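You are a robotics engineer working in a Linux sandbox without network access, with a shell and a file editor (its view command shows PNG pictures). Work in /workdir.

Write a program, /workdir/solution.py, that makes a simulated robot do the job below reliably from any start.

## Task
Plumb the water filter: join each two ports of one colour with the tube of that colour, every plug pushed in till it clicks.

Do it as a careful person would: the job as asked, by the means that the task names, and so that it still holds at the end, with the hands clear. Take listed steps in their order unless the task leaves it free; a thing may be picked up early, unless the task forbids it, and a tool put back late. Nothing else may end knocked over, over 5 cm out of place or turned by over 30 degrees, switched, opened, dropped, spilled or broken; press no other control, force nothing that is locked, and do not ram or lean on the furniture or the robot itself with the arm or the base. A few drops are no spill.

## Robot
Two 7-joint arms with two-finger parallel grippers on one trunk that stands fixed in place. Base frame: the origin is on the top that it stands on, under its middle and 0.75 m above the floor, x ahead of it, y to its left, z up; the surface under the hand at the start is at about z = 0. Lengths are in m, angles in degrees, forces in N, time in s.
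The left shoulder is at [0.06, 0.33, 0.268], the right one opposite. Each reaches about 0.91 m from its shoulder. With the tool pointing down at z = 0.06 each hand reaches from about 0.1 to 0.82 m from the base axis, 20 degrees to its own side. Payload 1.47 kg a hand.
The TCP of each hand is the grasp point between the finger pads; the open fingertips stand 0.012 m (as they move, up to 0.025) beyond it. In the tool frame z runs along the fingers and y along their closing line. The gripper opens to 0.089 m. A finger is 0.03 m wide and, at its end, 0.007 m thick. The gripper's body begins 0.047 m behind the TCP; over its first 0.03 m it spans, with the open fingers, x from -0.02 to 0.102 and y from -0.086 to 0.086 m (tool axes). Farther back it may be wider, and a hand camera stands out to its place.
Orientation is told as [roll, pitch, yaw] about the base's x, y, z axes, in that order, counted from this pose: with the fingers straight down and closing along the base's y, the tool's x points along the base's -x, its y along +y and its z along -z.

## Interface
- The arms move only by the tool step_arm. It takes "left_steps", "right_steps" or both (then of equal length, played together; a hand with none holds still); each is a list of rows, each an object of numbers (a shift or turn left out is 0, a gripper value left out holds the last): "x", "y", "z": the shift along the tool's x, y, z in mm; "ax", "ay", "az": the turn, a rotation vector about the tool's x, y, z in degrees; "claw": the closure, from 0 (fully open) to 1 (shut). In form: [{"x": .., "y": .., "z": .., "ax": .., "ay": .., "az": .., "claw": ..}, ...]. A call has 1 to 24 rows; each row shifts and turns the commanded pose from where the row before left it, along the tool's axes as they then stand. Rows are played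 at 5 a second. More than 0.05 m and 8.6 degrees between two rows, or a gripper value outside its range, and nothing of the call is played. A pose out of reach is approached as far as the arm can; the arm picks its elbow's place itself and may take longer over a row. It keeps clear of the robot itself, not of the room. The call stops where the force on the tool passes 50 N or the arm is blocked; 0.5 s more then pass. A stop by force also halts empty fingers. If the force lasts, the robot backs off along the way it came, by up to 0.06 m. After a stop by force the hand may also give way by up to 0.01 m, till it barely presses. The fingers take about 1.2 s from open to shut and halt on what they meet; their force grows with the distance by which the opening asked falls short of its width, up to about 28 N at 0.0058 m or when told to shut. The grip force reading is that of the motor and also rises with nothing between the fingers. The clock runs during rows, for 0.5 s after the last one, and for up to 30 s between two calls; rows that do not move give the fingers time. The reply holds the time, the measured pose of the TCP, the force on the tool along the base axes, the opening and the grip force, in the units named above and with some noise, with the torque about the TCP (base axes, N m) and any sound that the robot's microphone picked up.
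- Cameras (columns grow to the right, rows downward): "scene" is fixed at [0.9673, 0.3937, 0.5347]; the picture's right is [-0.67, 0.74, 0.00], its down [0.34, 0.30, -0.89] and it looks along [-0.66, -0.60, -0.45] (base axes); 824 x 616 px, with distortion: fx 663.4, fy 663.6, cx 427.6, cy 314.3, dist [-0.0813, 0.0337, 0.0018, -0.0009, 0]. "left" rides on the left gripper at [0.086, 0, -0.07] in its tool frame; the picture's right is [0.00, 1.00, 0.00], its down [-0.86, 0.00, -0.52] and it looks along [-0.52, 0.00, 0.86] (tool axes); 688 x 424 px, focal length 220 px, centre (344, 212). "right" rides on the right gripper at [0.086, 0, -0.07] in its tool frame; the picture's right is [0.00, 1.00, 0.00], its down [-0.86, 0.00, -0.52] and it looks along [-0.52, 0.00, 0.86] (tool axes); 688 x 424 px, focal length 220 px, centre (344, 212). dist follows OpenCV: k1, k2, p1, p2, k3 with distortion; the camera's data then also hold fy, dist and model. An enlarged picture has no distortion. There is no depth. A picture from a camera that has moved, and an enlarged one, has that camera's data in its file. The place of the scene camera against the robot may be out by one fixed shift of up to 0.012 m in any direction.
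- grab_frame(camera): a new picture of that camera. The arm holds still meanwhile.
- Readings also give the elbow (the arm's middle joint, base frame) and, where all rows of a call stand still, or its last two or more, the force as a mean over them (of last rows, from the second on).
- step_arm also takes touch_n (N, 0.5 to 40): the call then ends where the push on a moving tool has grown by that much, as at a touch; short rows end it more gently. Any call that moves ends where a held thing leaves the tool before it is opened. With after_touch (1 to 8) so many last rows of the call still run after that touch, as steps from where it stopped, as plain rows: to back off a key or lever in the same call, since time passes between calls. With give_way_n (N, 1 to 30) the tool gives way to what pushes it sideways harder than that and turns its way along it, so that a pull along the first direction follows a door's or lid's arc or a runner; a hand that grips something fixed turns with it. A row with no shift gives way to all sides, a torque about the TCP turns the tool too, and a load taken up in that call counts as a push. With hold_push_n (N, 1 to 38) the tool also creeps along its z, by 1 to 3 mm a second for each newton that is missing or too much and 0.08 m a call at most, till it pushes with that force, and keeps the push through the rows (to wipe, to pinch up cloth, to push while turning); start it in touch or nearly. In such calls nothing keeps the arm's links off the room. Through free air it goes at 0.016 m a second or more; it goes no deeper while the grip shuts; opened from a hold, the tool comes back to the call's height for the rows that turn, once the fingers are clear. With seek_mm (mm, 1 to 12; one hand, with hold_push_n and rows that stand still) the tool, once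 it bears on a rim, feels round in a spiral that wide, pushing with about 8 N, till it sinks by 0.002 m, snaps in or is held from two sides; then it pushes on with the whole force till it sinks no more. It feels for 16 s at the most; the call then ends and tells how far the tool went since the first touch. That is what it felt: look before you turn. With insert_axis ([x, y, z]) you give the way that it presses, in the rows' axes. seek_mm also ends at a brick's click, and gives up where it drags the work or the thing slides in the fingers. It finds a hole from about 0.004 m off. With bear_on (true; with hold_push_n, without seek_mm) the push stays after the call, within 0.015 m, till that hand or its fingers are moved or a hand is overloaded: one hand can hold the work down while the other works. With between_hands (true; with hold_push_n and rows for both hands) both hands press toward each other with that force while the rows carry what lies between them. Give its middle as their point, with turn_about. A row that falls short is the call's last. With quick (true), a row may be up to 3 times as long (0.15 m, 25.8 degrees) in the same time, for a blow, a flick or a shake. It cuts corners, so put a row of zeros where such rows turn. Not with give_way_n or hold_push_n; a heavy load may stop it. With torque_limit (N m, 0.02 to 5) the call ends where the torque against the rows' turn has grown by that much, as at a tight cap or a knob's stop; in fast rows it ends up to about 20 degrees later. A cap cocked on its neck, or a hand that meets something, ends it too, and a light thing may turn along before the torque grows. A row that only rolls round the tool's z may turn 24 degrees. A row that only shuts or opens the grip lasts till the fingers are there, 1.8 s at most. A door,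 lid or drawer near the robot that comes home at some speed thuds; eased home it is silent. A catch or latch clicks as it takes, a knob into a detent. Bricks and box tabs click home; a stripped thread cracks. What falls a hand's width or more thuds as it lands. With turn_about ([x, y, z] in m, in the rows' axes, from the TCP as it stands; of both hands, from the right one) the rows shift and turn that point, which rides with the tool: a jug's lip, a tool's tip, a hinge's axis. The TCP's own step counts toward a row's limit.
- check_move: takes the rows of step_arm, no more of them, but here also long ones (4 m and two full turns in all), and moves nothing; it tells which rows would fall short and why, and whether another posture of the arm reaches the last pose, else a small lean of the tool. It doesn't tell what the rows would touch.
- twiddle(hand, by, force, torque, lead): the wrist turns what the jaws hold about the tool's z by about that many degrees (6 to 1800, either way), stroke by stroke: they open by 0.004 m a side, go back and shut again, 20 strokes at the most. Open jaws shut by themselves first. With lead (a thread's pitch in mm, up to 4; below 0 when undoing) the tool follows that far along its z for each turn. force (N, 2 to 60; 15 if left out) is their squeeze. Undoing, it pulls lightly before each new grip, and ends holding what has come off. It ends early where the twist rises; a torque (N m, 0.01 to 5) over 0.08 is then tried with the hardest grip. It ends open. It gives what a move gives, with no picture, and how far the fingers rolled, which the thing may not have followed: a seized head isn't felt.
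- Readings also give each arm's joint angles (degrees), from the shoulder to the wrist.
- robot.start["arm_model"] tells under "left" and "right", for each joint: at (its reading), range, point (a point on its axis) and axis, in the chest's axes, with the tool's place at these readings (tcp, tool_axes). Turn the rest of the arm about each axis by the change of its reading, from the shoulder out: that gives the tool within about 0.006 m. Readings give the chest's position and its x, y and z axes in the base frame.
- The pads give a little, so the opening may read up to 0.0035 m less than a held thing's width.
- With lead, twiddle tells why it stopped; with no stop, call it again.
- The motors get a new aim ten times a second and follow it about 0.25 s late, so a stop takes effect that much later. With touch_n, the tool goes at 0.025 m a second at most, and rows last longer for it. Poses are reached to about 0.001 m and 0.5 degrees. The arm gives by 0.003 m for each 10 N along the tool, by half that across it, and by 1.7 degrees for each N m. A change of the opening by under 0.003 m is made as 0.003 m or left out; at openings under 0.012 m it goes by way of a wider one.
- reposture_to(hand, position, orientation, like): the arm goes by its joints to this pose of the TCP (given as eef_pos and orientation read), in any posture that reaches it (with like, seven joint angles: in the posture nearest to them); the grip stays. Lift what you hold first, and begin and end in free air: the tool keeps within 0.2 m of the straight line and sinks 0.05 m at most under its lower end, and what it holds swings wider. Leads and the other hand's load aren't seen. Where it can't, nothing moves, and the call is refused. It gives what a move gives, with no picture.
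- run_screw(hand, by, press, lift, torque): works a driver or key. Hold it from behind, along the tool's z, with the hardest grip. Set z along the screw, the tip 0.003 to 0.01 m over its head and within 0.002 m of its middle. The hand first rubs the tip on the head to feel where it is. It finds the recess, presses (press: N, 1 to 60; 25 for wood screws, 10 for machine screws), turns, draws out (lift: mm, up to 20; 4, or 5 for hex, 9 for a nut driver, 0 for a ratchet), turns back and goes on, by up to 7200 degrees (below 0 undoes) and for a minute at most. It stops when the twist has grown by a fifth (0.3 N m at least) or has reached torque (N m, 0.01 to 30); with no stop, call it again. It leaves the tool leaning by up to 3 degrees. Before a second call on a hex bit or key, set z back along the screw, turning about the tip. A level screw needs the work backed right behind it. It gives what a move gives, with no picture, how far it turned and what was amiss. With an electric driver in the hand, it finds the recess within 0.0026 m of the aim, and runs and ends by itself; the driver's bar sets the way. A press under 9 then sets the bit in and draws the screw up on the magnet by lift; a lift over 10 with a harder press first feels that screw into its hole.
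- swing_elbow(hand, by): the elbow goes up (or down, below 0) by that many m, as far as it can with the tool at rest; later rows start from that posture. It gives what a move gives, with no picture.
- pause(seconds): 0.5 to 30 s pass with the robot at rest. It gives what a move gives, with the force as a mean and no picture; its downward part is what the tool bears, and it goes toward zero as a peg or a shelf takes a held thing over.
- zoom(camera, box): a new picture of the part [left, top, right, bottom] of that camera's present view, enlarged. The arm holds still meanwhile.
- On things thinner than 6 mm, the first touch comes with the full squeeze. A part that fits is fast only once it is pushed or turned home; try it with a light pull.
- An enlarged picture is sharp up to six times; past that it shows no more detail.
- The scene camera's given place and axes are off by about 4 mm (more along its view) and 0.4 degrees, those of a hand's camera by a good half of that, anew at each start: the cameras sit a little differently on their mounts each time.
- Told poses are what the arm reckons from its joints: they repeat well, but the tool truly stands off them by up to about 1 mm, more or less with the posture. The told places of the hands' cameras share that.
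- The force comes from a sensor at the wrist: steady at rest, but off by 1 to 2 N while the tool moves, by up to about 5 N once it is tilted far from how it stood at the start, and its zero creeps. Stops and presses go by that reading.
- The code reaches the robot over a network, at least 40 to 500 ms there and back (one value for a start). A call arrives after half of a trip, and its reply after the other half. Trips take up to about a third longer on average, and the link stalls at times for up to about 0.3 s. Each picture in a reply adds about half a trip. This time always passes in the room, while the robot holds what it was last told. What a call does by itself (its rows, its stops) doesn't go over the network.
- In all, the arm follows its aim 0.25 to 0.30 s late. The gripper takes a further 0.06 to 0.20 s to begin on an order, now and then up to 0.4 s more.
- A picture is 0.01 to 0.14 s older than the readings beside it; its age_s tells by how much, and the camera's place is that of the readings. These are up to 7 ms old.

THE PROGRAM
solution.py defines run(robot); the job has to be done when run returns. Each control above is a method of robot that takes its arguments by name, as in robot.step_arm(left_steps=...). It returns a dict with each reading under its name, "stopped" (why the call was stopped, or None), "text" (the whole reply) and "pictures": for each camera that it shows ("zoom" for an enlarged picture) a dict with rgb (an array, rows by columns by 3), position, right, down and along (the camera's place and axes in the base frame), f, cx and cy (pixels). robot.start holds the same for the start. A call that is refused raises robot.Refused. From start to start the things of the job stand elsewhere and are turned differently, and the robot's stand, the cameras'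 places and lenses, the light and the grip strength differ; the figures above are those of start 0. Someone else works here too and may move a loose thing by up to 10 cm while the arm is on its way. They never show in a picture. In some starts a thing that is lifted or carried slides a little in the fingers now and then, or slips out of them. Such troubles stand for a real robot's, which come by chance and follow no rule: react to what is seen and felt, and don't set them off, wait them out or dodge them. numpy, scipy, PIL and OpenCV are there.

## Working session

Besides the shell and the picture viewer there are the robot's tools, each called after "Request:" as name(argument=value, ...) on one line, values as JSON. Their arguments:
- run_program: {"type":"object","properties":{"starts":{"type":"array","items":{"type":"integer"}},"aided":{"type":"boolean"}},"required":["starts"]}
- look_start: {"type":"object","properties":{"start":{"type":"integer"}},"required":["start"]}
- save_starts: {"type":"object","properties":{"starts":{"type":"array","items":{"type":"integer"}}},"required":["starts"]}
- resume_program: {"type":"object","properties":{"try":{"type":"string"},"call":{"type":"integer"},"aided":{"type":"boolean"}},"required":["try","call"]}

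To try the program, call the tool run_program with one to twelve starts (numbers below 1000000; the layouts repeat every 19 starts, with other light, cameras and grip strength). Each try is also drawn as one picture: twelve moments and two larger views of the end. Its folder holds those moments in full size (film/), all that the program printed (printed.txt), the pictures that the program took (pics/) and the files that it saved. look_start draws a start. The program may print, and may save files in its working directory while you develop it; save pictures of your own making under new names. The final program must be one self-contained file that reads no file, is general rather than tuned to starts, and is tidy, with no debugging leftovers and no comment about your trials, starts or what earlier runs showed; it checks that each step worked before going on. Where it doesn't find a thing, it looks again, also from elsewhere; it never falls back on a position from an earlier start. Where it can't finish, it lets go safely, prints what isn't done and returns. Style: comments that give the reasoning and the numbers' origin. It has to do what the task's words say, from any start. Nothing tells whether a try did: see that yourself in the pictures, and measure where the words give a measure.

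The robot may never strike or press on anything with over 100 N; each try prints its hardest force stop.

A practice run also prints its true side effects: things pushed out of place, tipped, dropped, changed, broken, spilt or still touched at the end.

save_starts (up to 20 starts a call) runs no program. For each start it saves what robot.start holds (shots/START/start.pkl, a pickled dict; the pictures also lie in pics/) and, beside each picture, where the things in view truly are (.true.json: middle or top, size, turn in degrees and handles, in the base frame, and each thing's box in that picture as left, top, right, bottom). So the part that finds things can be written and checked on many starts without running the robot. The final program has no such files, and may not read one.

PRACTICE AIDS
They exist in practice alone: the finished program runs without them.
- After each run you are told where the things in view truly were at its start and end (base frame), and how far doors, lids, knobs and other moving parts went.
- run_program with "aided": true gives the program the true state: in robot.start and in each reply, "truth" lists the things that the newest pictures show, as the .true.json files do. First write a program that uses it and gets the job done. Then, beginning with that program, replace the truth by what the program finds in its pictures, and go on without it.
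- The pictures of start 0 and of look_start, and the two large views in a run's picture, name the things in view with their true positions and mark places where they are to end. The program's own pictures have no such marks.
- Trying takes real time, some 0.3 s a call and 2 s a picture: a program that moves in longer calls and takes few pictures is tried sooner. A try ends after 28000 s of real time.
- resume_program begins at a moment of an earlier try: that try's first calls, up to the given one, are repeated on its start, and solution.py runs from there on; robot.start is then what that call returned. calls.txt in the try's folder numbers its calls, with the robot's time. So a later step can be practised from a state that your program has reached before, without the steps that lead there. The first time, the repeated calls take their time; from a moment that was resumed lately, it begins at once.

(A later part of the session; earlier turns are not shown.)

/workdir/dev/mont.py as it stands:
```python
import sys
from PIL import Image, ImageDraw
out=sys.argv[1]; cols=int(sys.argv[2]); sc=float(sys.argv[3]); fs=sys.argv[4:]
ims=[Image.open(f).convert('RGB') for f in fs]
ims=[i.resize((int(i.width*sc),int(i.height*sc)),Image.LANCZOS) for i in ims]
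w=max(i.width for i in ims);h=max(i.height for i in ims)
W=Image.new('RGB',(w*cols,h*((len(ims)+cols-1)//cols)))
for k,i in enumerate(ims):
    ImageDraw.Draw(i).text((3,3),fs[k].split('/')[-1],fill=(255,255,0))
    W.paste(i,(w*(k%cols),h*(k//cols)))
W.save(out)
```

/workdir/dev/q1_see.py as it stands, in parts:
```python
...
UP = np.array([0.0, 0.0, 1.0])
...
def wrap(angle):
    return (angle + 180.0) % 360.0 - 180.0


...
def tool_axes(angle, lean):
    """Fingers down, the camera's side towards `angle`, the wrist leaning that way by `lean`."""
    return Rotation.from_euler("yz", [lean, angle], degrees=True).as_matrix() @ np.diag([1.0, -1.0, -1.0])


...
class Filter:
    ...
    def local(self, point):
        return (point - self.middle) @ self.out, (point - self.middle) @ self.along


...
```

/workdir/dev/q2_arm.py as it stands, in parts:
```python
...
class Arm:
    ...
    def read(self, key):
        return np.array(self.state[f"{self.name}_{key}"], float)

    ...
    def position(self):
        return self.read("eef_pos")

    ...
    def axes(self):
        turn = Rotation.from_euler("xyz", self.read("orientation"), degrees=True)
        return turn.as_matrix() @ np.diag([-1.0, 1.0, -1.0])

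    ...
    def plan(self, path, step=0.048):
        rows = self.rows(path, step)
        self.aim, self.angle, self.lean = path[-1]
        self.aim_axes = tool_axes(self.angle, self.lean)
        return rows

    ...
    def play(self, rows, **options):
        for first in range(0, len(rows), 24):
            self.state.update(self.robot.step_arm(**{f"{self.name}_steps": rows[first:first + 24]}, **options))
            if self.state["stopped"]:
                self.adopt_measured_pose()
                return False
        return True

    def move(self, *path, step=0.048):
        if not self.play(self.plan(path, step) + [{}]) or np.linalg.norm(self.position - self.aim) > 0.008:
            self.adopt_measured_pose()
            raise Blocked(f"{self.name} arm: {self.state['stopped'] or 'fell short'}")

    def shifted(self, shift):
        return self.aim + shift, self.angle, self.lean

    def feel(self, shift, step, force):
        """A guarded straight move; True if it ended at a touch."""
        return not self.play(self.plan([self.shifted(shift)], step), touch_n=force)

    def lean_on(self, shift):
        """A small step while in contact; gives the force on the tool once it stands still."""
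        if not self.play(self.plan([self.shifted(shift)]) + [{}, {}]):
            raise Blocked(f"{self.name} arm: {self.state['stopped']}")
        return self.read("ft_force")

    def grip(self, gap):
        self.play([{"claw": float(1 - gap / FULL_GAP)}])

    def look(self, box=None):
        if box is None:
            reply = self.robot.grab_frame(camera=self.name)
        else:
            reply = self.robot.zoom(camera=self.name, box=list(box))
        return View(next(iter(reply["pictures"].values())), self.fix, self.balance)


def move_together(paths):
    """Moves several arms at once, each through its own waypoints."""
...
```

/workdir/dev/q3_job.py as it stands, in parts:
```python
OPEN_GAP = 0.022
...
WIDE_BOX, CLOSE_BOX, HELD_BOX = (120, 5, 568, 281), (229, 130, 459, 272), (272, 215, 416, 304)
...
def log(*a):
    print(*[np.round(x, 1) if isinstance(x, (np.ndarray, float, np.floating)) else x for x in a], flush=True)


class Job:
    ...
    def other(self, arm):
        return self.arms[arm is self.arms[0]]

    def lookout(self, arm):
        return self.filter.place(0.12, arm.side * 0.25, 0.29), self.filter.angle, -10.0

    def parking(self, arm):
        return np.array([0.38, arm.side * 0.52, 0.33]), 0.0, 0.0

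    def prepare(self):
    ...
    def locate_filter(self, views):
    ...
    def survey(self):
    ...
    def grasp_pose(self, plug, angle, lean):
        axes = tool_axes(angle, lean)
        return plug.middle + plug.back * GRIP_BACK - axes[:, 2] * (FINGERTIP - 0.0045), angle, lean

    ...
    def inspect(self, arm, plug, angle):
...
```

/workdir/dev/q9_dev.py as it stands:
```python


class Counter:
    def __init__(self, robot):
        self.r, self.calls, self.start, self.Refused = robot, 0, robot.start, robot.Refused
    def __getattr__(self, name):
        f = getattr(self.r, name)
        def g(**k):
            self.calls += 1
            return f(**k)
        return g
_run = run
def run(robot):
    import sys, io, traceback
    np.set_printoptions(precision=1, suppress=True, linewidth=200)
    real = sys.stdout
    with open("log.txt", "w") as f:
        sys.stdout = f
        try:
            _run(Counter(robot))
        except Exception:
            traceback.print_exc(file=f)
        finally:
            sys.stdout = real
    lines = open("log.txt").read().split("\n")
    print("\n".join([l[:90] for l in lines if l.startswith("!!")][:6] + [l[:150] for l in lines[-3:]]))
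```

View /tmp/a.png

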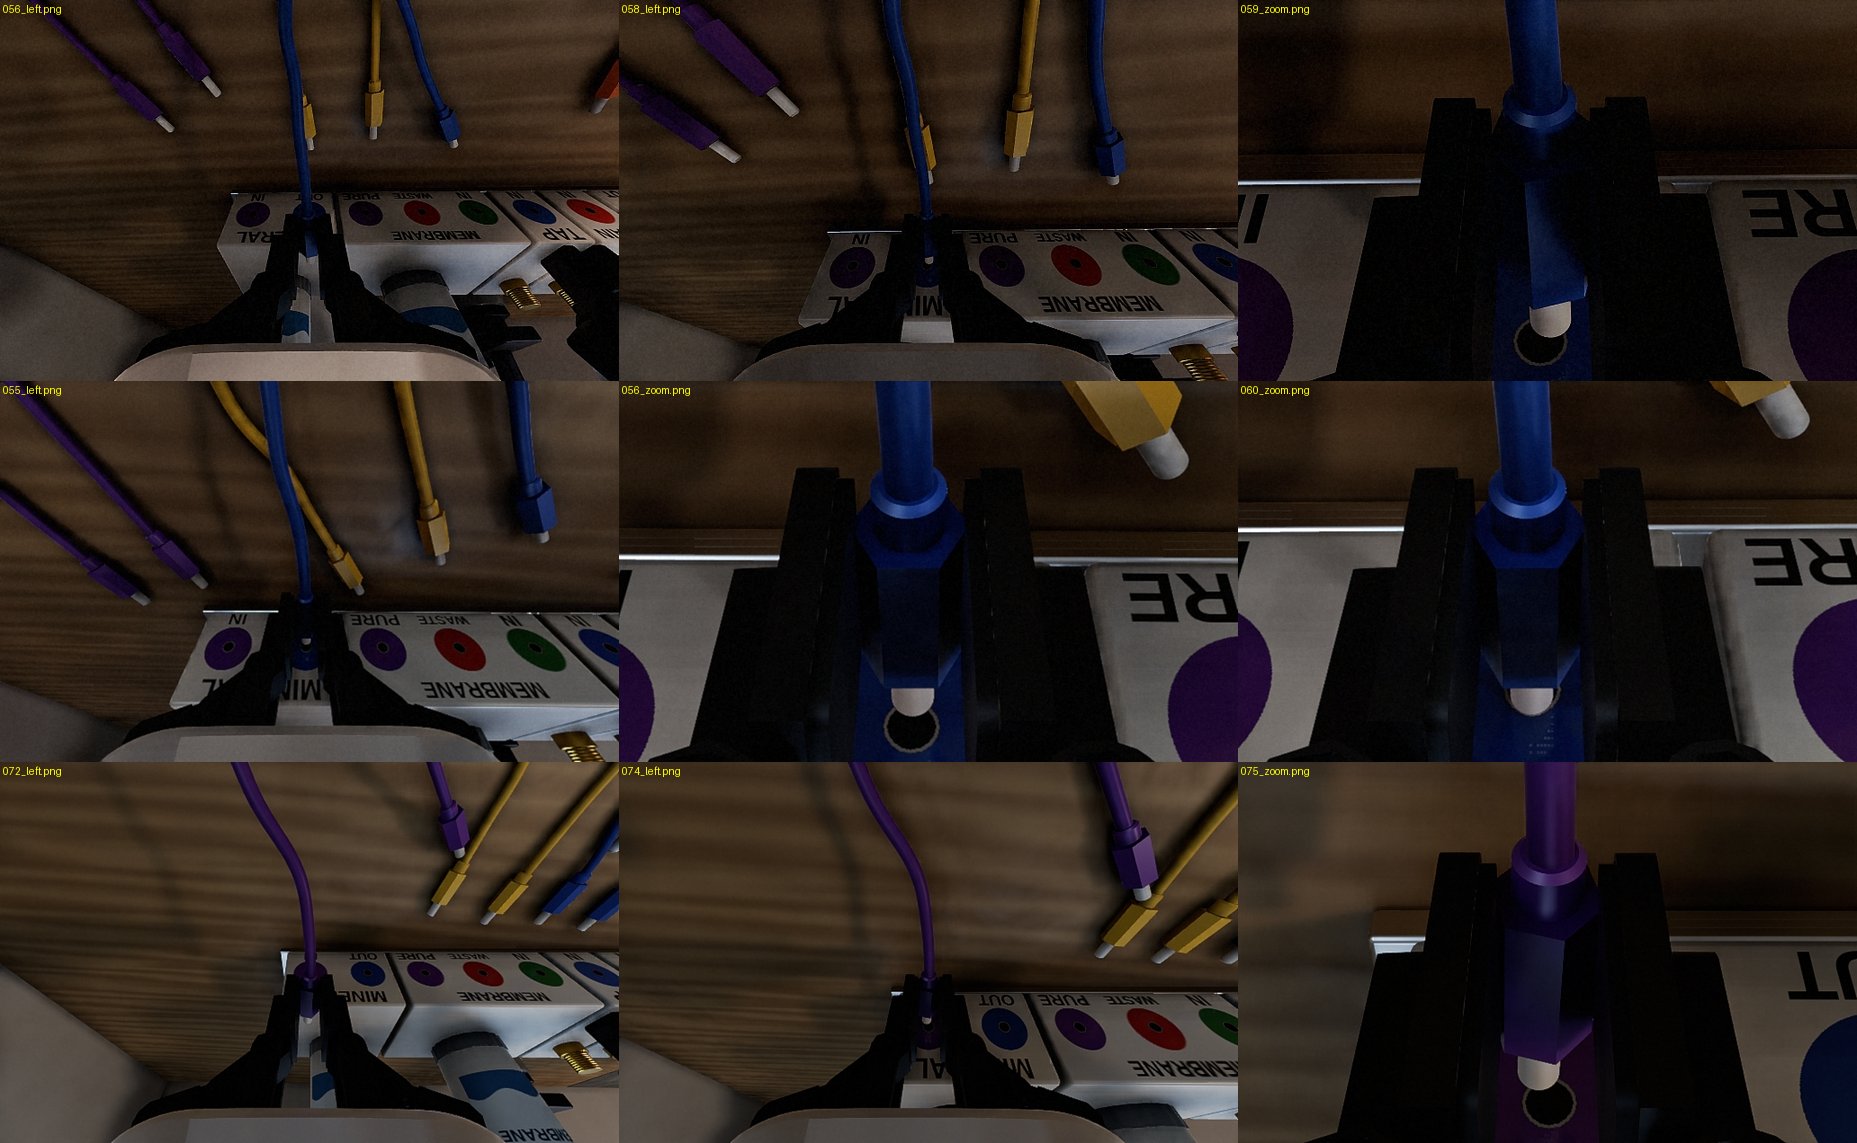

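```bash
cd /workdir; python3 dev/mont.py /tmp/a.png 3 0.9 runs/005_start5/pics/0{26,28,30,34,35}_zoom.png runs/007_start5/pics/059_zoom.png; cat dev/e5.py | head -60; ls runs/004_start5/pics runs/003_start5/pics | grep png | tr '\n' ' '
```

```text
def extra(b): return [l for l in b.last['text'].split('\n') if not l.startswith(('left','right','chest','clock'))]
def run(robot):
    b=Bot(robot)
    a=-5.3;R=dirR(a,10)
    p=np.array([0.3285,-0.093,0.0559])+np.array([0,-0.0052,0.0070])
    b.call('step_arm',right_steps=b.rows(*b.pose('right'),p,R))
    b.show('right')
    b.pic('right',[286,230,401,301]);tru(b,'green plug')
    d=R.T@(-u(a));tot=0
    for i in range(20):
        st=2.0 if i>0 else 6;tot+=st
        b.call('step_arm',right_steps=[dict(x=float(d[0]*st),y=float(d[1]*st),z=float(d[2]*st)),{},{}]);b.show('right')
        print(tot,extra(b),b.last['right_mean force'],b.last['right_torque'])
        if i in(1,4): b.pic('right',[286,230,401,301]);tru(b,'green plug')
        if b.last['right_mean force'][0]>28: break
    b.pic('right',[286,230,401,301]);b.pic('left',[258,130,430,236]);tru(b,'green plug')
    for i in range(8):
        st=-3
        b.call('step_arm',right_steps=[dict(x=float(d[0]*st),y=float(d[1]*st),z=float(d[2]*st)),{},{}]);b.show('right')
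        print(extra(b),b.last['right_mean force'],b.last['right_torque'])
        if b.last['right_mean force'][0]<-8: break
    b.call('step_arm',right_steps=[dict(claw=claw(.025))]);b.show('right')
    p,_=b.pose('right')
    b.move('right',p+Z*0.06+u(a)*0.03,R,step=0.02)
    b.pic('right');b.pic('left',[258,130,430,236]);tru(b,'green')
000_left.png 000_right.png 000_scene.png 001_zoom.png 002_zoom.png 011_right.png 014_right.png 015_zoom.png 016_zoom.png 018_right.png 019_scene.png 000_left.png 000_right.png 000_scene.png 016_left.png 019_left.png 020_zoom.png 021_zoom.png 022_zoom.png 023_scene.png 
```

View /tmp/a.png

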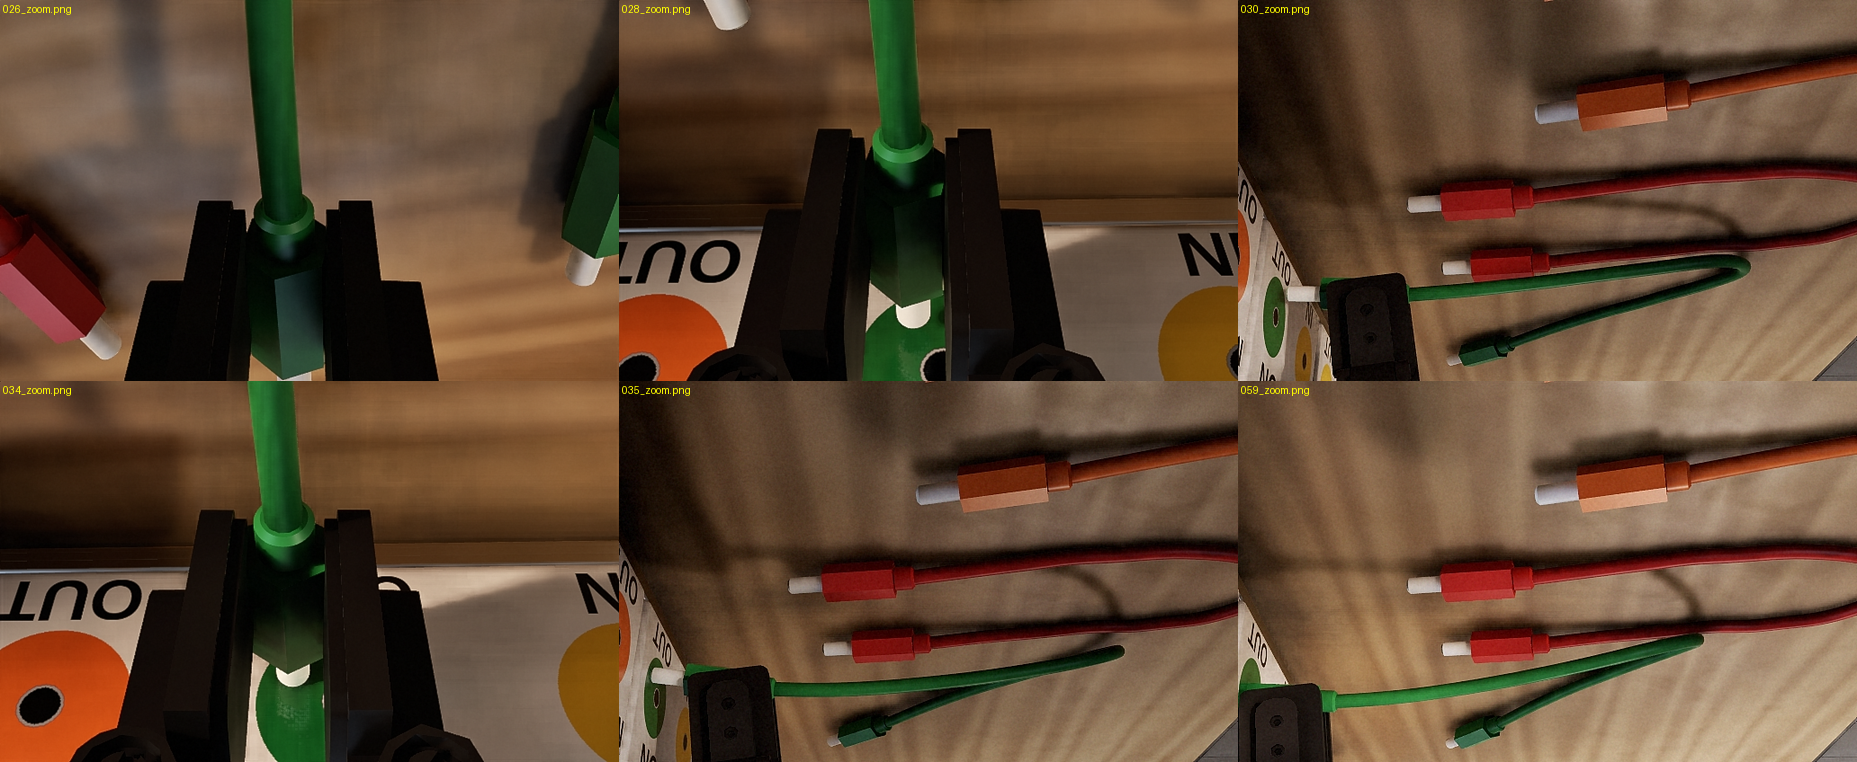

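```bash
cd /workdir/dev; cat > g1.py <<'E'

def plumb(self):
    global GRIP_BACK
    self.prepare()
    plugs=[p for p in self.survey() if p.colour!=5 and p.clutter<0.05 and abs(wrap(p.angle))<40]
    k=0
    for plug in sorted(plugs,key=lambda p:p.middle[1]):
        arm=self.arms[int(plug.middle[1]<0)]
        lean,GRIP_BACK,up=[(10,.005,.001),(10,.003,-.001),(5,.005,0),(0,.005,0),(7,.004,0)][k%5];k+=1
        try:
            seen=self.inspect(arm,plug,plug.angle)
            pose=self.grasp_pose(seen,seen.angle,lean)
            arm.move((pose[0]+UP*.04,*pose[1:]),(pose[0]+UP*.008,*pose[1:]))
            g0=arm.read('finger_gap')
            t=arm.feel(-UP*.014,.0015,3.0)
            log(lean,GRIP_BACK*1000,up*1000,'gap0',g0*1000,'touch',t,arm.position[2]*1000,arm.read('ft_force'),self.state['stopped'])
            f=arm.lean_on(UP*up)
            log('   then',arm.position[2]*1000,f)
            p0=arm.position
            arm.grip(0)
            log('   shut',(arm.position-p0)*1000,arm.read('ft_force'),arm.read('finger_gap')*1000,arm.read('finger_force'))
            f=arm.lean_on(UP*0)
            log('   wait',(arm.position-p0)*1000,f,arm.read('finger_gap')*1000)
            try: arm.move(arm.shifted(UP*.035),step=.01)
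            except Blocked as e: log('   LOST',e)
            r=self.robot.zoom(camera=arm.name,box=list(HELD_BOX))
            t=min([t for t in r['truth'] if 'plug' in t['name']],key=lambda t:np.linalg.norm(np.array(t['centre'])-arm.position))
            log('   up gap',arm.read('finger_gap')*1000,'rel',arm.axes.T@(np.array(t['centre'])-arm.position)*1000,'yaw',wrap(2*(t['yaw']-90-arm.angle))/2,'tilt',t['tilt'])
            arm.move(arm.shifted(-UP*.03),step=.01)
            arm.grip(OPEN_GAP)
            arm.move(arm.shifted(UP*.07))
        except (Retry,Blocked) as e:
            log('!!',e);arm.grip(OPEN_GAP);arm.play(arm.plan([arm.shifted(UP*.07)]))
Job.plumb=plumb
E
cat q1_see.py q2_arm.py q3_job.py g1.py q9_dev.py > ../solution.py
```

```text
(no output)
```

Request:
run_program(starts=[5,14,2], aided=true)

```text
start 5: the program ran to its end; ended at 172 s after 142 calls; force stops 0; side effects: none; picture: runs/011_start5/film.png
truly, at the start (base frame, m): green tube middle [0.482, -0.238, 0.004]; green plug middle [0.371, -0.238, 0.007], turned 74.0 degrees; green plug middle [0.387, -0.18, 0.007], turned 74.0 degrees; red tube middle [0.474, -0.081, 0.004]; red plug middle [0.372, -0.122, 0.007], turned 96.0 degrees; red plug middle [0.366, -0.062, 0.007], turned 96.0 degrees; orange tube middle [0.516, 0.049, 0.004]; orange plug middle [0.419, -0.001, 0.007], turned 102.0 degrees; orange plug middle [0.406, 0.058, 0.007], turned 102.0 degrees; blue tube middle [0.475, 0.17, 0.004]; blue plug middle [0.367, 0.15, 0.007], turned 85.0 degrees; blue plug middle [0.372, 0.21, 0.007], turned 85.0 degrees; yellow tube middle [0.501, 0.285, 0.004]; yellow plug middle [0.399, 0.245, 0.007], turned 96.0 degrees; yellow plug middle [0.393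, 0.305, 0.007], turned 96.0 degrees; purple tube middle [0.53, 0.455, 0.004]
truly, at the end (base frame, m): green tube middle [0.481, -0.237, 0.004]; green plug middle [0.371, -0.235, 0.007], turned 73.0 degrees; green plug middle [0.388, -0.178, 0.007], turned 73.0 degrees; red tube middle [0.473, -0.077, 0.004]; red plug middle [0.371, -0.12, 0.007], turned 97.0 degrees; red plug middle [0.365, -0.06, 0.007], turned 97.0 degrees; orange tube middle [0.516, 0.048, 0.004]; orange plug middle [0.418, 0.0, 0.007], turned 100.0 degrees; orange plug middle [0.406, 0.058, 0.007], turned 101.0 degrees; blue tube middle [0.475, 0.169, 0.004]; blue plug middle [0.367, 0.15, 0.007], turned 83.0 degrees; blue plug middle [0.372, 0.212, 0.007], turned 82.0 degrees; yellow tube middle [0.501, 0.285, 0.004]; yellow plug middle [0.399, 0.245, 0.007], turned 96.0 degrees; yellow plug middle [0.392, 0.304, 0.007], turned 96.0 degrees; purple tube middle [0.53, 0.455, 0.004]
!! left arm: fell short
!! an arm fell short
   wait [0. 0. 0.] [ 0.  -0.1  0.3] 14.8
   up gap 14.8 rel [-13.1   0.7  19. ] yaw -0.3 tilt 90

start 14: the program ran to its end; ended at 191 s after 152 calls; force stops 0; side effects: none; picture: runs/011_start14/film.png
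truly, at the start (base frame, m): green tube middle [0.547, -0.215, 0.004]; green plug middle [0.446, -0.259, 0.007], turned 98.0 degrees; green plug middle [0.438, -0.199, 0.007], turned 98.0 degrees; red tube middle [0.532, -0.082, 0.004]; red plug middle [0.431, -0.128, 0.007], turned 99.0 degrees; red plug middle [0.422, -0.068, 0.007], turned 99.0 degrees; orange tube middle [0.484, 0.033, 0.004]; orange plug middle [0.376, 0.012, 0.007], turned 85.0 degrees; orange plug middle [0.381, 0.071, 0.007], turned 86.0 degrees; blue tube middle [0.523, 0.189, 0.005]; blue plug middle [0.417, 0.212, 0.007], turned -88.0 degrees; blue plug middle [0.417, 0.172, 0.007], turned -97.0 degrees; yellow tube middle [0.471, 0.321, 0.004]; yellow plug middle [0.396, 0.24, 0.007], turned 122.0 degrees; yellow plug middle [0.365, 0.292, 0.007], turned 122.0 degrees; purple tube middle [0.461, 0.476, 0.004]
truly, at the end (base frame, m): green tube middle [0.547, -0.216, 0.004]; green plug middle [0.445, -0.257, 0.007], turned 96.0 degrees; green plug middle [0.438, -0.199, 0.007], turned 97.0 degrees; red tube middle [0.531, -0.08, 0.004]; red plug middle [0.431, -0.128, 0.007], turned 99.0 degrees; red plug middle [0.421, -0.068, 0.007], turned 100.0 degrees; orange tube middle [0.484, 0.033, 0.004]; orange plug middle [0.376, 0.012, 0.007], turned 85.0 degrees; orange plug middle [0.38, 0.069, 0.007], turned 87.0 degrees; blue tube middle [0.521, 0.189, 0.005]; blue plug middle [0.415, 0.213, 0.007], turned -87.0 degrees; blue plug middle [0.414, 0.17, 0.007], turned -95.0 degrees; yellow tube middle [0.469, 0.323, 0.004]; yellow plug middle [0.396, 0.24, 0.007], turned 122.0 degrees; yellow plug middle [0.363, 0.293, 0.007], turned 123.0 degrees; purple tube middle [0.461, 0.476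, 0.004]
   wait [0.1 0.  0. ] [-0.5  0.2  0.3] 14.8
   up gap 14.8 rel [-13.1   0.   19.1] yaw 0.0 tilt 90

start 2: the program ran to its end; ended at 180 s after 138 calls; force stops 0; side effects: none; picture: runs/011_start2/film.png
truly, at the start (base frame, m): green tube middle [0.586, -0.145, 0.004]; green plug middle [0.475, -0.154, 0.007], turned 79.0 degrees; green plug middle [0.489, -0.091, 0.007], turned 77.0 degrees; red tube middle [0.474, -0.078, 0.005]; red plug middle [0.371, -0.095, 0.007], turned 91.0 degrees; red plug middle [0.37, -0.035, 0.007], turned 91.0 degrees; orange tube middle [0.53, 0.119, 0.004]; orange plug middle [0.422, 0.103, 0.007], turned 83.0 degrees; orange plug middle [0.429, 0.163, 0.007], turned 83.0 degrees; blue tube middle [0.465, 0.156, 0.006]; blue plug middle [0.357, 0.124, 0.007], turned 86.0 degrees; blue plug middle [0.362, 0.17, 0.007], turned 90.0 degrees; yellow tube middle [0.468, 0.239, 0.004]; yellow plug middle [0.36, 0.222, 0.007], turned 83.0 degrees; yellow plug middle [0.367, 0.282, 0.007], turned 83.0 degrees; purple tube middle [0.54, 0.33, 0.004]
truly, at the end (base frame, m): green tube middle [0.586, -0.142, 0.004]; green plug middle [0.475, -0.155, 0.007], turned 81.0 degrees; green plug middle [0.488, -0.091, 0.007], turned 79.0 degrees; red tube middle [0.474, -0.078, 0.005]; red plug middle [0.371, -0.095, 0.007], turned 92.0 degrees; red plug middle [0.37, -0.035, 0.007], turned 91.0 degrees; orange tube middle [0.53, 0.119, 0.004]; orange plug middle [0.421, 0.102, 0.007], turned 83.0 degrees; orange plug middle [0.429, 0.163, 0.007], turned 83.0 degrees; blue tube middle [0.464, 0.157, 0.006]; blue plug middle [0.357, 0.126, 0.007], turned 86.0 degrees; blue plug middle [0.362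, 0.171, 0.007], turned 90.0 degrees; yellow tube middle [0.467, 0.241, 0.004]; yellow plug middle [0.358, 0.222, 0.007], turned 84.0 degrees; yellow plug middle [0.366, 0.283, 0.007], turned 84.0 degrees; purple tube middle [0.54, 0.33, 0.004]
   wait [0.1 0.  0.1] [0.  0.  0.2] 14.9
   up gap 14.9 rel [-12.6  -0.   20.9] yaw 0.2 tilt 90
```

```bash
cd /workdir; for s in 5 14 2; do echo == $s; tail -n +8 runs/011_start$s/log.txt | cut -c1-120 | grep -v wait; done
```

```text
== 5
   close g d105 s-281 a-11 q0.96 z 6.6 pitch 1.2 seen [94.1 89.3]
10 5.0 1.0 gap0 22.4 touch True 27.3 [-0.1  0.1  0.5] stopped in row 7 (right hand): the force on the tool changed by as
   then 28.4 [-0.1  0.2  0.2]
   shut [0.7 0.3 1.6] [-0.8  0.6  3.5] 14.3 28.1
   up gap 14.0 rel [-12.9  -1.   25.1] yaw -1.5 tilt 90
   close g d116 s-222 a-11 q0.97 z 6.5 pitch 1.1 seen [95.3 90.7]
10 3.0 -1.0 gap0 21.6 touch True 27.5 [ 0.  -0.1  0.8] stopped in row 7 (right hand): the force on the tool changed by a
   then 27.4 [-0.7 -0.2  3. ]
   shut [1.  1.3 1.9] [-1.5  1.5  7.2] 14.3 27.8
   up gap 14.0 rel [-10.7   0.   24.8] yaw -1.0 tilt 91
   close r d97 s-162 a11 q0.98 z 7.1 pitch 0.4 seen [97.4 88.6]
5 5.0 0 gap0 22.4 touch True 26.3 [ 0.  -0.3  0.7] stopped in row 8 (right hand): the force on the tool changed by as mu
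   then 26.3 [ 0.2 -0.3  0.5]
   shut [ 0.  -0.1  0.1] [ 0.4 -0.4  0.6] 14.8 27.7
   up gap 14.8 rel [-14.8   0.2  20.6] yaw 0.1 tilt 90
   close r d86 s-103 a11 q0.98 z 6.5 pitch -0.0 seen [97.7 89. ]
0 5.0 0 gap0 21.6 touch True 25.4 [ 0.1 -0.4  0.8] stopped in row 9 (right hand): the force on the tool changed by as mu
   then 25.4 [ 0.  -0.5  0.7]
   shut [-0.4  0.2  0.1] [ 0.7 -0.1  0.9] 14.8 28.1
   up gap 14.8 rel [-14.9   0.4  18.4] yaw 0.6 tilt 90
   close o d132 s-40 a16 q0.93 z 5.9 pitch -0.5 seen [91.7 85.7]
7 4.0 0 gap0 21.6 touch True 27.0 [0.  0.4 1. ] stopped in row 6 (left hand): the force on the tool changed by as much a
   then 27.0 [-0.2  0.3  0.5]
   shut [0. 0. 0.] [ 0.  -0.3  0.7] 14.8 27.5
   up gap 14.8 rel [-9.8  0.5 21.9] yaw -0.3 tilt 90
   close o d117 s19 a16 q0.91 z 7.5 pitch 0.2 seen [87.4 86.9]
10 5.0 1.0 gap0 21.6 touch True 27.4 [-0.3  0.3  0.5] stopped in row 8 (left hand): the force on the tool changed by as 
   then 28.6 [-0.1  0.   0. ]
   shut [-0.2  0.1  1.6] [-0.9  1.   4. ] 14.3 27.7
   up gap 14.0 rel [-13.3  -0.5  26.2] yaw -2.0 tilt 90
   close b d70 s165 a-1 q0.98 z 6.4 pitch 1.9 seen [95.  89.2]
10 3.0 -1.0 gap0 21.6 touch True 27.5 [-0.3  0.5  1.2] stopped in row 6 (left hand): the force on the tool changed by as
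   then 27.5 [-0.8  0.6  3.3]
   shut [ 1.3 -0.4  3.3] [-2.8  1.7 10.8] 14.8 27.6
   LOST left arm: stopped in row 4 (left hand): the held thing left the tool; the commanded pose is now the measured one
   up gap 0.0 rel [-7.3 -0.6 47.4] yaw -2.6 tilt 90
!! left arm: fell short
!! an arm fell short
   close y d83 s262 a10 q0.94 z 6.7 pitch 3.0 seen [83.1 90.3]
0 5.0 0 gap0 22.1 touch True 25.4 [-0.4 -0.2  0.5] stopped in row 9 (left hand): the force on the tool changed by as muc
   then 25.4 [0.  0.4 0.3]
   shut [0. 0. 0.] [0.  0.2 0.2] 14.8 27.7
   up gap 14.8 rel [-13.1   0.7  19. ] yaw -0.3 tilt 90
== 14
   close g d129 s-321 a8 q0.97 z 5.4 pitch 0.0 seen [97.1 82.7]
10 5.0 1.0 gap0 21.6 touch True 27.4 [-0.4 -0.2  0.6] stopped in row 6 (right hand): the force on the tool changed by as
   then 28.2 [-0.2 -0.1  0.1]
   shut [0.3 0.3 1.8] [-1.4  0.8  3.2] 14.4 28.0
   up gap 14.4 rel [-13.2  -1.   25.6] yaw -2.1 tilt 91
   close g d121 s-261 a7 q0.94 z 5.0 pitch -0.4 seen [96.2 83.6]
10 3.0 -1.0 gap0 22.0 touch True 27.7 [-0.1 -0.2  0.4] stopped in row 5 (right hand): the force on the tool changed by a
   then 27.6 [-1.1 -0.3  2.8]
   shut [0.4 0.5 0.9] [-1.7 -0.1  5.8] 14.8 27.2
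   up gap 14.0 rel [-11.2  -1.7  25.3] yaw -1.7 tilt 90
   close r d115 s-189 a9 q0.95 z 5.7 pitch 0.2 seen [97.7 71.4]
5 5.0 0 gap0 22.4 touch True 26.6 [-0.4 -0.1  0.5] stopped in row 6 (right hand): the force on the tool changed by as mu
   then 26.6 [-0.3 -0.2  0.7]
   shut [0. 0. 0.] [-0.4 -0.3  0.5] 15.2 27.9
   up gap 14.8 rel [-14.7  -0.8  21.3] yaw 0.4 tilt 90
   close r d107 s-130 a10 q0.97 z 6.3 pitch 0.2 seen [97.7 72.4]
0 5.0 0 gap0 21.6 touch True 25.2 [ 0.  -0.2  0.6] stopped in row 8 (right hand): the force on the tool changed by as mu
   then 25.2 [ 0.  -0.3  0.2]
   shut [0.  0.1 0. ] [ 0.  -0.2  0.5] 14.8 27.8
   up gap 14.8 rel [-15.3  -0.3  19.5] yaw 0.1 tilt 98
   close o d65 s5 a-4 q0.64 z 8.3 pitch -0.9 seen [69.8 82.3]
7 4.0 0 gap0 22.0 touch True 27.0 [-0.6  0.1  0.2] stopped in row 8 (left hand): the force on the tool changed by as muc
   then 27.0 [-0.7  0.2  0.1]
   shut [0.1 0.  0.1] [-0.6  0.1  0.3] 14.8 27.7
   up gap 14.8 rel [-14.5  -0.2  22.8] yaw 0.0 tilt 90
   close b d100 s107 a-7 q0.96 z 7.4 pitch -2.0 seen [97.9 87.4]
10 5.0 1.0 gap0 21.6 touch True 27.5 [-0.5  0.2  0.6] stopped in row 7 (left hand): the force on the tool changed by as 
   then 28.5 [-0.4  0.3  0.1]
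   shut [-0.1  0.  -0.1] [-0.5  0.3  0.2] 14.8 28.5
   up gap 14.8 rel [-12.1   0.2  22.6] yaw -0.2 tilt 94
   close b d101 s149 a1 q0.95 z 8.1 pitch -1.4 seen [97.7 82.2]
10 3.0 -1.0 gap0 21.6 touch True 27.5 [-0.8  0.6  1. ] stopped in row 8 (left hand): the force on the tool changed by as
   then 27.4 [-1.6  0.9  3. ]
   shut [ 0.1 -0.2  0. ] [ 0.8 -0.6  2.7] 15.2 27.3
   up gap 14.8 rel [-11.9  -0.1  23.2] yaw -0.1 tilt 91
   close y d49 s232 a31 q0.70 z 8.2 pitch 0.4 seen [87.6 88.3]
5 5.0 0 gap0 21.6 touch True 26.7 [-0.7  0.3  0.4] stopped in row 8 (left hand): the force on the tool changed by as muc
   then 26.7 [-0.6  0.3  0.2]
   shut [ 0.  -0.1  0. ] [-0.3  0.2  0.3] 14.8 27.5
   up gap 14.8 rel [-13.6  -0.2  20.8] yaw 0.3 tilt 90
   close y d47 s232 a32 q0.85 z 6.3 pitch -0.3 seen [73.  87.8]
0 5.0 0 gap0 21.6 touch True 25.4 [-0.5  0.2  0.4] stopped in row 8 (left hand): the force on the tool changed by as muc
   then 25.4 [-0.4  0.2  0.3]
   shut [0.1 0.  0. ] [-0.5  0.2  0.3] 14.8 28.2
   up gap 14.8 rel [-13.1   0.   19.1] yaw 0.0 tilt 90
== 2
   close g d166 s-245 a-14 q0.97 z 6.5 pitch 0.9 seen [96.5 84.9]
10 5.0 1.0 gap0 22.1 touch True 28.4 [0.  0.  0.4] stopped in row 7 (right hand): the force on the tool changed by as mu
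   then 29.4 [ 0.   0.2 -0.2]
   shut [ 0.1 -0.4  1.7] [-1.2 -1.   3.7] 14.4 28.0
   up gap 14.4 rel [-14.3   0.9  27.4] yaw 1.7 tilt 90
   close g d184 s-184 a-15 q0.95 z 7.4 pitch 5.2 seen [96.1 87.4]
10 3.0 -1.0 gap0 22.1 touch True 28.3 [-0.4 -0.1  0.4] stopped in row 7 (right hand): the force on the tool changed by a
   then 28.2 [-0.6 -0.3  2.5]
   shut [-0.3  0.1  0. ] [1.3 0.  2.5] 14.9 28.3
   up gap 14.9 rel [-13.9   0.1  23.9] yaw 0.5 tilt 85
   close r d67 s-120 a-2 q0.97 z 6.2 pitch -0.1 seen [96.2 90. ]
5 5.0 0 gap0 21.6 touch True 27.3 [-0.1 -0.3  0.4] stopped in row 7 (right hand): the force on the tool changed by as mu
   then 27.3 [-0.1 -0.2  0.1]
   shut [0.  0.1 0. ] [ 0.1 -0.1  0. ] 14.9 27.7
   up gap 14.9 rel [-14.3   0.5  21.4] yaw 0.2 tilt 90
   close o d122 s15 a-9 q0.96 z 7.6 pitch -0.7 seen [98.4 86.5]
0 5.0 0 gap0 22.1 touch True 25.3 [0.  0.5 0.1] stopped in row 10 (left hand): the force on the tool changed by as much 
   then 25.3 [ 0.   0.2 -0.2]
   shut [0. 0. 0.] [ 0.1  0.4 -0.2] 14.9 27.8
   up gap 14.9 rel [-13.3   0.2  19.3] yaw -0.4 tilt 90
   close b d58 s40 a-6 q0.95 z 7.9 pitch 0.5 seen [97.7 89.4]
7 4.0 0 gap0 21.6 touch True 27.1 [-0.2  0.4  0.4] stopped in row 8 (left hand): the force on the tool changed by as muc
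   then 27.1 [-0.4  0.5  0.1]
   shut [ 0.  -0.1  0. ] [ 0.   0.2 -0.1] 14.9 27.9
   up gap 14.9 rel [-12.1   0.1  21.7] yaw 0.5 tilt 90
   close b d65 s86 a-2 q0.97 z 8.0 pitch 0.2 seen [97.8 89. ]
10 5.0 1.0 gap0 21.6 touch True 27.6 [-0.2  0.3  0.1] stopped in row 8 (left hand): the force on the tool changed by as 
   then 28.3 [ 0.   0.2 -0.4]
   shut [0.3 0.7 1.8] [-1.3  1.6  4.4] 14.4 28.1
   up gap 14.4 rel [-11.2  -0.2  25.7] yaw -1.8 tilt 90
   close y d65 s137 a-9 q0.97 z 8.0 pitch 0.4 seen [97.8 88.2]
10 3.0 -1.0 gap0 21.6 touch True 27.5 [ 0.1  0.3 -0.3] stopped in row 7 (left hand): the force on the tool changed by as
   then 27.5 [-0.8  0.6  2.6]
   shut [0.2 0.4 1.6] [-0.1  2.4  6.7] 14.9 27.5
   up gap 13.7 rel [-10.3  -0.3  24.6] yaw -1.6 tilt 90
   close y d75 s196 a-9 q0.98 z 7.4 pitch 0.2 seen [97.9 88.3]
5 5.0 0 gap0 22.1 touch True 26.8 [0.  0.2 0.4] stopped in row 8 (left hand): the force on the tool changed by as much a
   then 26.8 [-0.1  0.2 -0.1]
   shut [0.1 0.  0.1] [0.1 0.1 0.1] 14.9 27.8
   up gap 14.9 rel [-12.6  -0.   20.9] yaw 0.2 tilt 90
```

```bash
cd /workdir; grep -v "^right\|plug" runs/007_start5/printed.txt | cut -c1-150 | head -24; grep "^right" runs/007_start5/printed.txt | cut -c1-150 | head -16; cd dev; cat > g2.py <<'E'

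def plumb(self):
    self.prepare()
    u=self.filter
    for arm,ports in((self.arms[0],(8,10,11,9)),(self.arms[1],(0,1,2,3))):
        move_together({arm:[self.lookout(arm)],self.other(arm):[self.parking(self.other(arm))]})
        for port in ports:
            for lean in (0,4):
                G=u.port(port)+u.out*0.04
                P=G-tool_axes(u.angle,lean)[:,2]*0.021
                arm.move((P+UP*.03,u.angle,lean),(P,u.angle,lean))
                if lean==0: self.locate_filter([arm.look()]);u=self.filter
                t=arm.feel(-u.out*0.03,0.002,3.0)
                G=arm.position+arm.axes[:,2]*0.021
                log(arm.name,port,lean,t,'d',u.local(G)[0]*1000,self.state['stopped'][:90] if t else '')
                arm.move(arm.shifted(u.out*.025))
        arm.move(arm.shifted(UP*.15+u.out*.05))
Job.plumb=plumb
E
cat q1_see.py q2_arm.py q3_job.py g2.py q9_dev.py > ../solution.py
```

```text
39.7 right [0.3291, -0.0986, 0.0632] [-0.2, -9.9, 174.7] F [0.3, -0.3, -0.3] gap 0.014 27.9 [20.6, 0.9, 16.9, 145.7, 10.1, 41.0, 34.8] None []
41.0 right [0.3228, -0.0988, 0.063] [-0.2, -10.0, 174.8] F [0.4, 0.3, -0.5] gap 0.014 28.2 [20.9, 0.2, 17.2, 146.6, 10.6, 40.9, 35.0] None []
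6 [] [0.35, 0.18, -0.47] [-0.05, 0.07, 0.0]
42.2 right [0.3222, -0.0977, 0.0634] [-0.2, -9.8, 174.8] F [2.8, -1.3, 0.1] gap 0.014 28.1 [21.1, 0.0, 17.4, 146.7, 10.6, 40.8, 35.2] None []
8.0 [] [2.6, -1.28, 0.07] [0.03, 0.05, 0.01]
43.5 right [0.3202, -0.098, 0.0643] [-0.2, -9.9, 174.8] F [2.7, -1.2, 1.8] gap 0.014 27.6 [21.1, -0.4, 17.5, 147.0, 10.8, 41.0, 35.1] None []
10.0 [] [3.47, -1.68, 1.4] [-0.05, 0.1, 0.04]
44.7 right [0.319, -0.0979, 0.0643] [-0.2, -9.8, 174.8] F [4.4, -1.7, 1.3] gap 0.014 27.8 [21.3, -0.7, 17.5, 147.3, 10.9, 40.8, 35.3] None []
12.0 [] [4.41, -1.76, 1.31] [-0.03, 0.04, 0.05]
45.9 right [0.3177, -0.0978, 0.0646] [-0.2, -9.5, 174.8] F [6.8, -2.4, -0.1] gap 0.014 28.3 [21.4, -1.0, 17.6, 147.7, 11.0, 40.5, 35.4] None []
14.0 [] [6.67, -2.42, 0.02] [-0.02, -0.05, 0.05]
47.1 right [0.3146, -0.0976, 0.0646] [-0.2, -9.7, 174.8] F [4.4, -2.2, 1.0] gap 0.014 28.0 [21.5, -1.2, 17.8, 147.9, 11.3, 40.7, 35.4] None []
16.0 [] [3.95, -2.04, 1.01] [-0.04, 0.0, 0.06]
48.4 right [0.314, -0.0976, 0.0646] [-0.2, -9.5, 174.7] F [6.9, -2.5, 0.0] gap 0.014 29.0 [21.6, -1.5, 17.8, 148.2, 11.3, 40.4, 35.6] None []
18.0 [] [6.55, -2.51, 0.12] [-0.03, -0.08, 0.06]
49.5 right [0.3133, -0.0974, 0.065] [-0.3, -9.3, 174.7] F [9.9, -3.0, -1.2] gap 0.014 27.8 [21.7, -1.8, 17.9, 148.6, 11.4, 40.1, 35.8] None []
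20.0 [] [9.72, -3.01, -1.23] [-0.02, -0.21, 0.05]
50.7 right [0.3125, -0.0976, 0.0651] [-0.3, -9.0, 174.6] F [11.9, -3.1, -2.1] gap 0.014 27.6 [21.8, -2.1, 18.0, 148.8, 11.4, 39.8, 36.0] None []
22.0 [] [11.96, -3.13, -2.2] [-0.06, -0.33, 0.07]
51.9 right [0.3116, -0.0976, 0.0654] [-0.4, -8.8, 174.5] F [14.3, -3.9, -3.0] gap 0.0135 27.9 [21.8, -2.4, 18.1, 149.1, 11.4, 39.6, 36.1] None []
24.0 [] [14.14, -4.5, -2.94] [-0.08, -0.42, 0.08]
53.1 right [0.3078, -0.0969, 0.0651] [-0.2, -9.3, 174.6] F [10.9, -5.1, 0.0] gap 0.0135 27.7 [22.0, -2.5, 18.2, 149.3, 11.8, 40.1, 36.2] None []
26.0 ['heard: snap'] [11.1, -5.23, 0.05] [-0.12, -0.22, 0.11]
54.3 right [0.3076, -0.097, 0.0653] [-0.3, -8.9, 174.4] F [14.9, -5.7, -2.9] gap 0.0135 27.5 [22.1, -2.8, 18.3, 149.5, 11.7, 39.7, 36.4] None []
```

Request:
run_program(starts=[14,3])

```text
start 14: the program ran to its end; ended at 145 s after 83 calls; force stops 0; side effects: none; picture: runs/012_start14/film.png
truly, at the start (base frame, m): green tube middle [0.547, -0.215, 0.004]; green plug middle [0.446, -0.259, 0.007], turned 98.0 degrees; green plug middle [0.438, -0.199, 0.007], turned 98.0 degrees; red tube middle [0.532, -0.082, 0.004]; red plug middle [0.431, -0.128, 0.007], turned 99.0 degrees; red plug middle [0.422, -0.068, 0.007], turned 99.0 degrees; orange tube middle [0.484, 0.033, 0.004]; orange plug middle [0.376, 0.012, 0.007], turned 85.0 degrees; orange plug middle [0.381, 0.071, 0.007], turned 86.0 degrees; blue tube middle [0.523, 0.189, 0.005]; blue plug middle [0.417, 0.212, 0.007], turned -88.0 degrees; blue plug middle [0.417, 0.172, 0.007], turned -97.0 degrees; yellow tube middle [0.471, 0.321, 0.004]; yellow plug middle [0.396, 0.24, 0.007], turned 122.0 degrees; yellow plug middle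 [0.365, 0.292, 0.007], turned 122.0 degrees; purple tube middle [0.461, 0.476, 0.004]
truly, at the end (base frame, m): green tube middle [0.547, -0.215, 0.004]; green plug middle [0.446, -0.259, 0.007], turned 98.0 degrees; green plug middle [0.438, -0.199, 0.007], turned 98.0 degrees; red tube middle [0.532, -0.082, 0.004]; red plug middle [0.431, -0.128, 0.007], turned 99.0 degrees; red plug middle [0.422, -0.068, 0.007], turned 99.0 degrees; orange tube middle [0.484, 0.033, 0.004]; orange plug middle [0.376, 0.012, 0.007], turned 85.0 degrees; orange plug middle [0.381, 0.071, 0.007], turned 86.0 degrees; blue tube middle [0.523, 0.189, 0.005]; blue plug middle [0.417, 0.212, 0.007], turned -88.0 degrees; blue plug middle [0.417, 0.172, 0.007], turned -97.0 degrees; yellow tube middle [0.471, 0.321, 0.004]; yellow plug middle [0.396, 0.24, 0.007], turned 122.0 degrees; yellow plug middle [0.365, 0.292, 0.007], turned 122.0 degrees; purple tube middle [0.461, 0.476, 0.004]
right 3 0 True d 14.7 stopped in row 15 (right hand): the force on the tool changed by as much as was asked; the
right 3 4 True d 14.4 stopped in row 15 (right hand): the force on the tool changed by as much as was asked; the

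start 3: the program ran to its end; ended at 156 s after 83 calls; force stops 0; side effects: none; picture: runs/012_start3/film.png
truly, at the start (base frame, m): green tube middle [0.578, -0.249, 0.003]; green plug middle [0.483, -0.307, 0.007], turned 106.0 degrees; green plug middle [0.467, -0.249, 0.007], turned 106.0 degrees; red tube middle [0.453, -0.125, 0.006]; red plug middle [0.362, -0.182, 0.007], turned 106.0 degrees; red plug middle [0.344, -0.14, 0.007], turned 111.0 degrees; orange tube middle [0.491, -0.085, 0.005]; orange plug middle [0.381, -0.089, 0.007], turned 76.0 degrees; orange plug middle [0.398, -0.024, 0.007], turned 73.0 degrees; blue tube middle [0.446, 0.065, 0.004]; blue plug middle [0.341, 0.031, 0.007], turned 92.0 degrees; blue plug middle [0.339, 0.091, 0.007], turned 92.0 degrees; yellow tube middle [0.49, 0.147, 0.004]; yellow plug middle [0.38, 0.144, 0.007], turned 76.0 degrees; yellow plug middle [0.395, 0.202, 0.007], turned 76.0 degrees; purple tube middle [0.497, 0.296, 0.004]
truly, at the end (base frame, m): green tube middle [0.578, -0.249, 0.003]; green plug middle [0.483, -0.307, 0.007], turned 106.0 degrees; green plug middle [0.467, -0.249, 0.007], turned 106.0 degrees; red tube middle [0.453, -0.125, 0.006]; red plug middle [0.362, -0.182, 0.007], turned 106.0 degrees; red plug middle [0.344, -0.14, 0.007], turned 111.0 degrees; orange tube middle [0.491, -0.085, 0.005]; orange plug middle [0.381, -0.089, 0.007], turned 76.0 degrees; orange plug middle [0.398, -0.024, 0.007], turned 73.0 degrees; blue tube middle [0.446, 0.065, 0.004]; blue plug middle [0.341, 0.031, 0.007], turned 92.0 degrees; blue plug middle [0.339, 0.091, 0.007], turned 92.0 degrees; yellow tube middle [0.49, 0.147, 0.004]; yellow plug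 middle [0.38, 0.144, 0.007], turned 76.0 degrees; yellow plug middle [0.395, 0.202, 0.007], turned 76.0 degrees; purple tube middle [0.497, 0.296, 0.004]
right 3 0 True d 14.9 stopped in row 16 (right hand): the force on the tool changed by as much as was asked; the
right 3 4 True d 14.2 stopped in row 16 (right hand): the force on the tool changed by as much as was asked; the
```

```bash
cd /workdir; for s in 14 3; do echo == $s; tail -n +6 runs/012_start$s/log.txt | cut -c1-120 | grep -v filter; done
```

```text
== 14
left 8 0 True d 16.4 stopped in row 15 (left hand): the force on the tool changed by as much as was asked; the 
left 8 4 True d 15.9 stopped in row 14 (left hand): the force on the tool changed by as much as was asked; the 
left 10 0 True d 16.6 stopped in row 14 (left hand): the force on the tool changed by as much as was asked; the 
left 10 4 True d 15.8 stopped in row 15 (left hand): the force on the tool changed by as much as was asked; the 
left 11 0 True d 16.4 stopped in row 14 (left hand): the force on the tool changed by as much as was asked; the 
left 11 4 True d 16.0 stopped in row 14 (left hand): the force on the tool changed by as much as was asked; the 
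left 9 0 True d 16.0 stopped in row 14 (left hand): the force on the tool changed by as much as was asked; the 
left 9 4 True d 15.5 stopped in row 15 (left hand): the force on the tool changed by as much as was asked; the 
right 0 0 True d 14.4 stopped in row 14 (right hand): the force on the tool changed by as much as was asked; the
right 0 4 True d 13.8 stopped in row 15 (right hand): the force on the tool changed by as much as was asked; the
right 1 0 True d 14.6 stopped in row 15 (right hand): the force on the tool changed by as much as was asked; the
right 1 4 True d 14.1 stopped in row 15 (right hand): the force on the tool changed by as much as was asked; the
right 2 0 True d 14.7 stopped in row 15 (right hand): the force on the tool changed by as much as was asked; the
right 2 4 True d 14.2 stopped in row 15 (right hand): the force on the tool changed by as much as was asked; the
right 3 0 True d 14.7 stopped in row 15 (right hand): the force on the tool changed by as much as was asked; the
right 3 4 True d 14.4 stopped in row 15 (right hand): the force on the tool changed by as much as was asked; the
== 3
left 8 0 True d 16.3 stopped in row 15 (left hand): the force on the tool changed by as much as was asked; the 
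left 8 4 True d 15.4 stopped in row 14 (left hand): the force on the tool changed by as much as was asked; the 
left 10 0 True d 16.1 stopped in row 14 (left hand): the force on the tool changed by as much as was asked; the 
left 10 4 True d 15.6 stopped in row 15 (left hand): the force on the tool changed by as much as was asked; the 
left 11 0 True d 16.3 stopped in row 15 (left hand): the force on the tool changed by as much as was asked; the 
left 11 4 True d 15.7 stopped in row 15 (left hand): the force on the tool changed by as much as was asked; the 
left 9 0 True d 16.2 stopped in row 14 (left hand): the force on the tool changed by as much as was asked; the 
left 9 4 True d 15.4 stopped in row 14 (left hand): the force on the tool changed by as much as was asked; the 
right 0 0 True d 15.1 stopped in row 14 (right hand): the force on the tool changed by as much as was asked; the
right 0 4 True d 14.3 stopped in row 16 (right hand): the force on the tool changed by as much as was asked; the
right 1 0 True d 15.0 stopped in row 15 (right hand): the force on the tool changed by as much as was asked; the
right 1 4 True d 14.2 stopped in row 15 (right hand): the force on the tool changed by as much as was asked; the
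right 2 0 True d 15.0 stopped in row 15 (right hand): the force on the tool changed by as much as was asked; the
right 2 4 True d 14.1 stopped in row 15 (right hand): the force on the tool changed by as much as was asked; the
right 3 0 True d 14.9 stopped in row 16 (right hand): the force on the tool changed by as much as was asked; the
right 3 4 True d 14.2 stopped in row 16 (right hand): the force on the tool changed by as much as was asked; the
```

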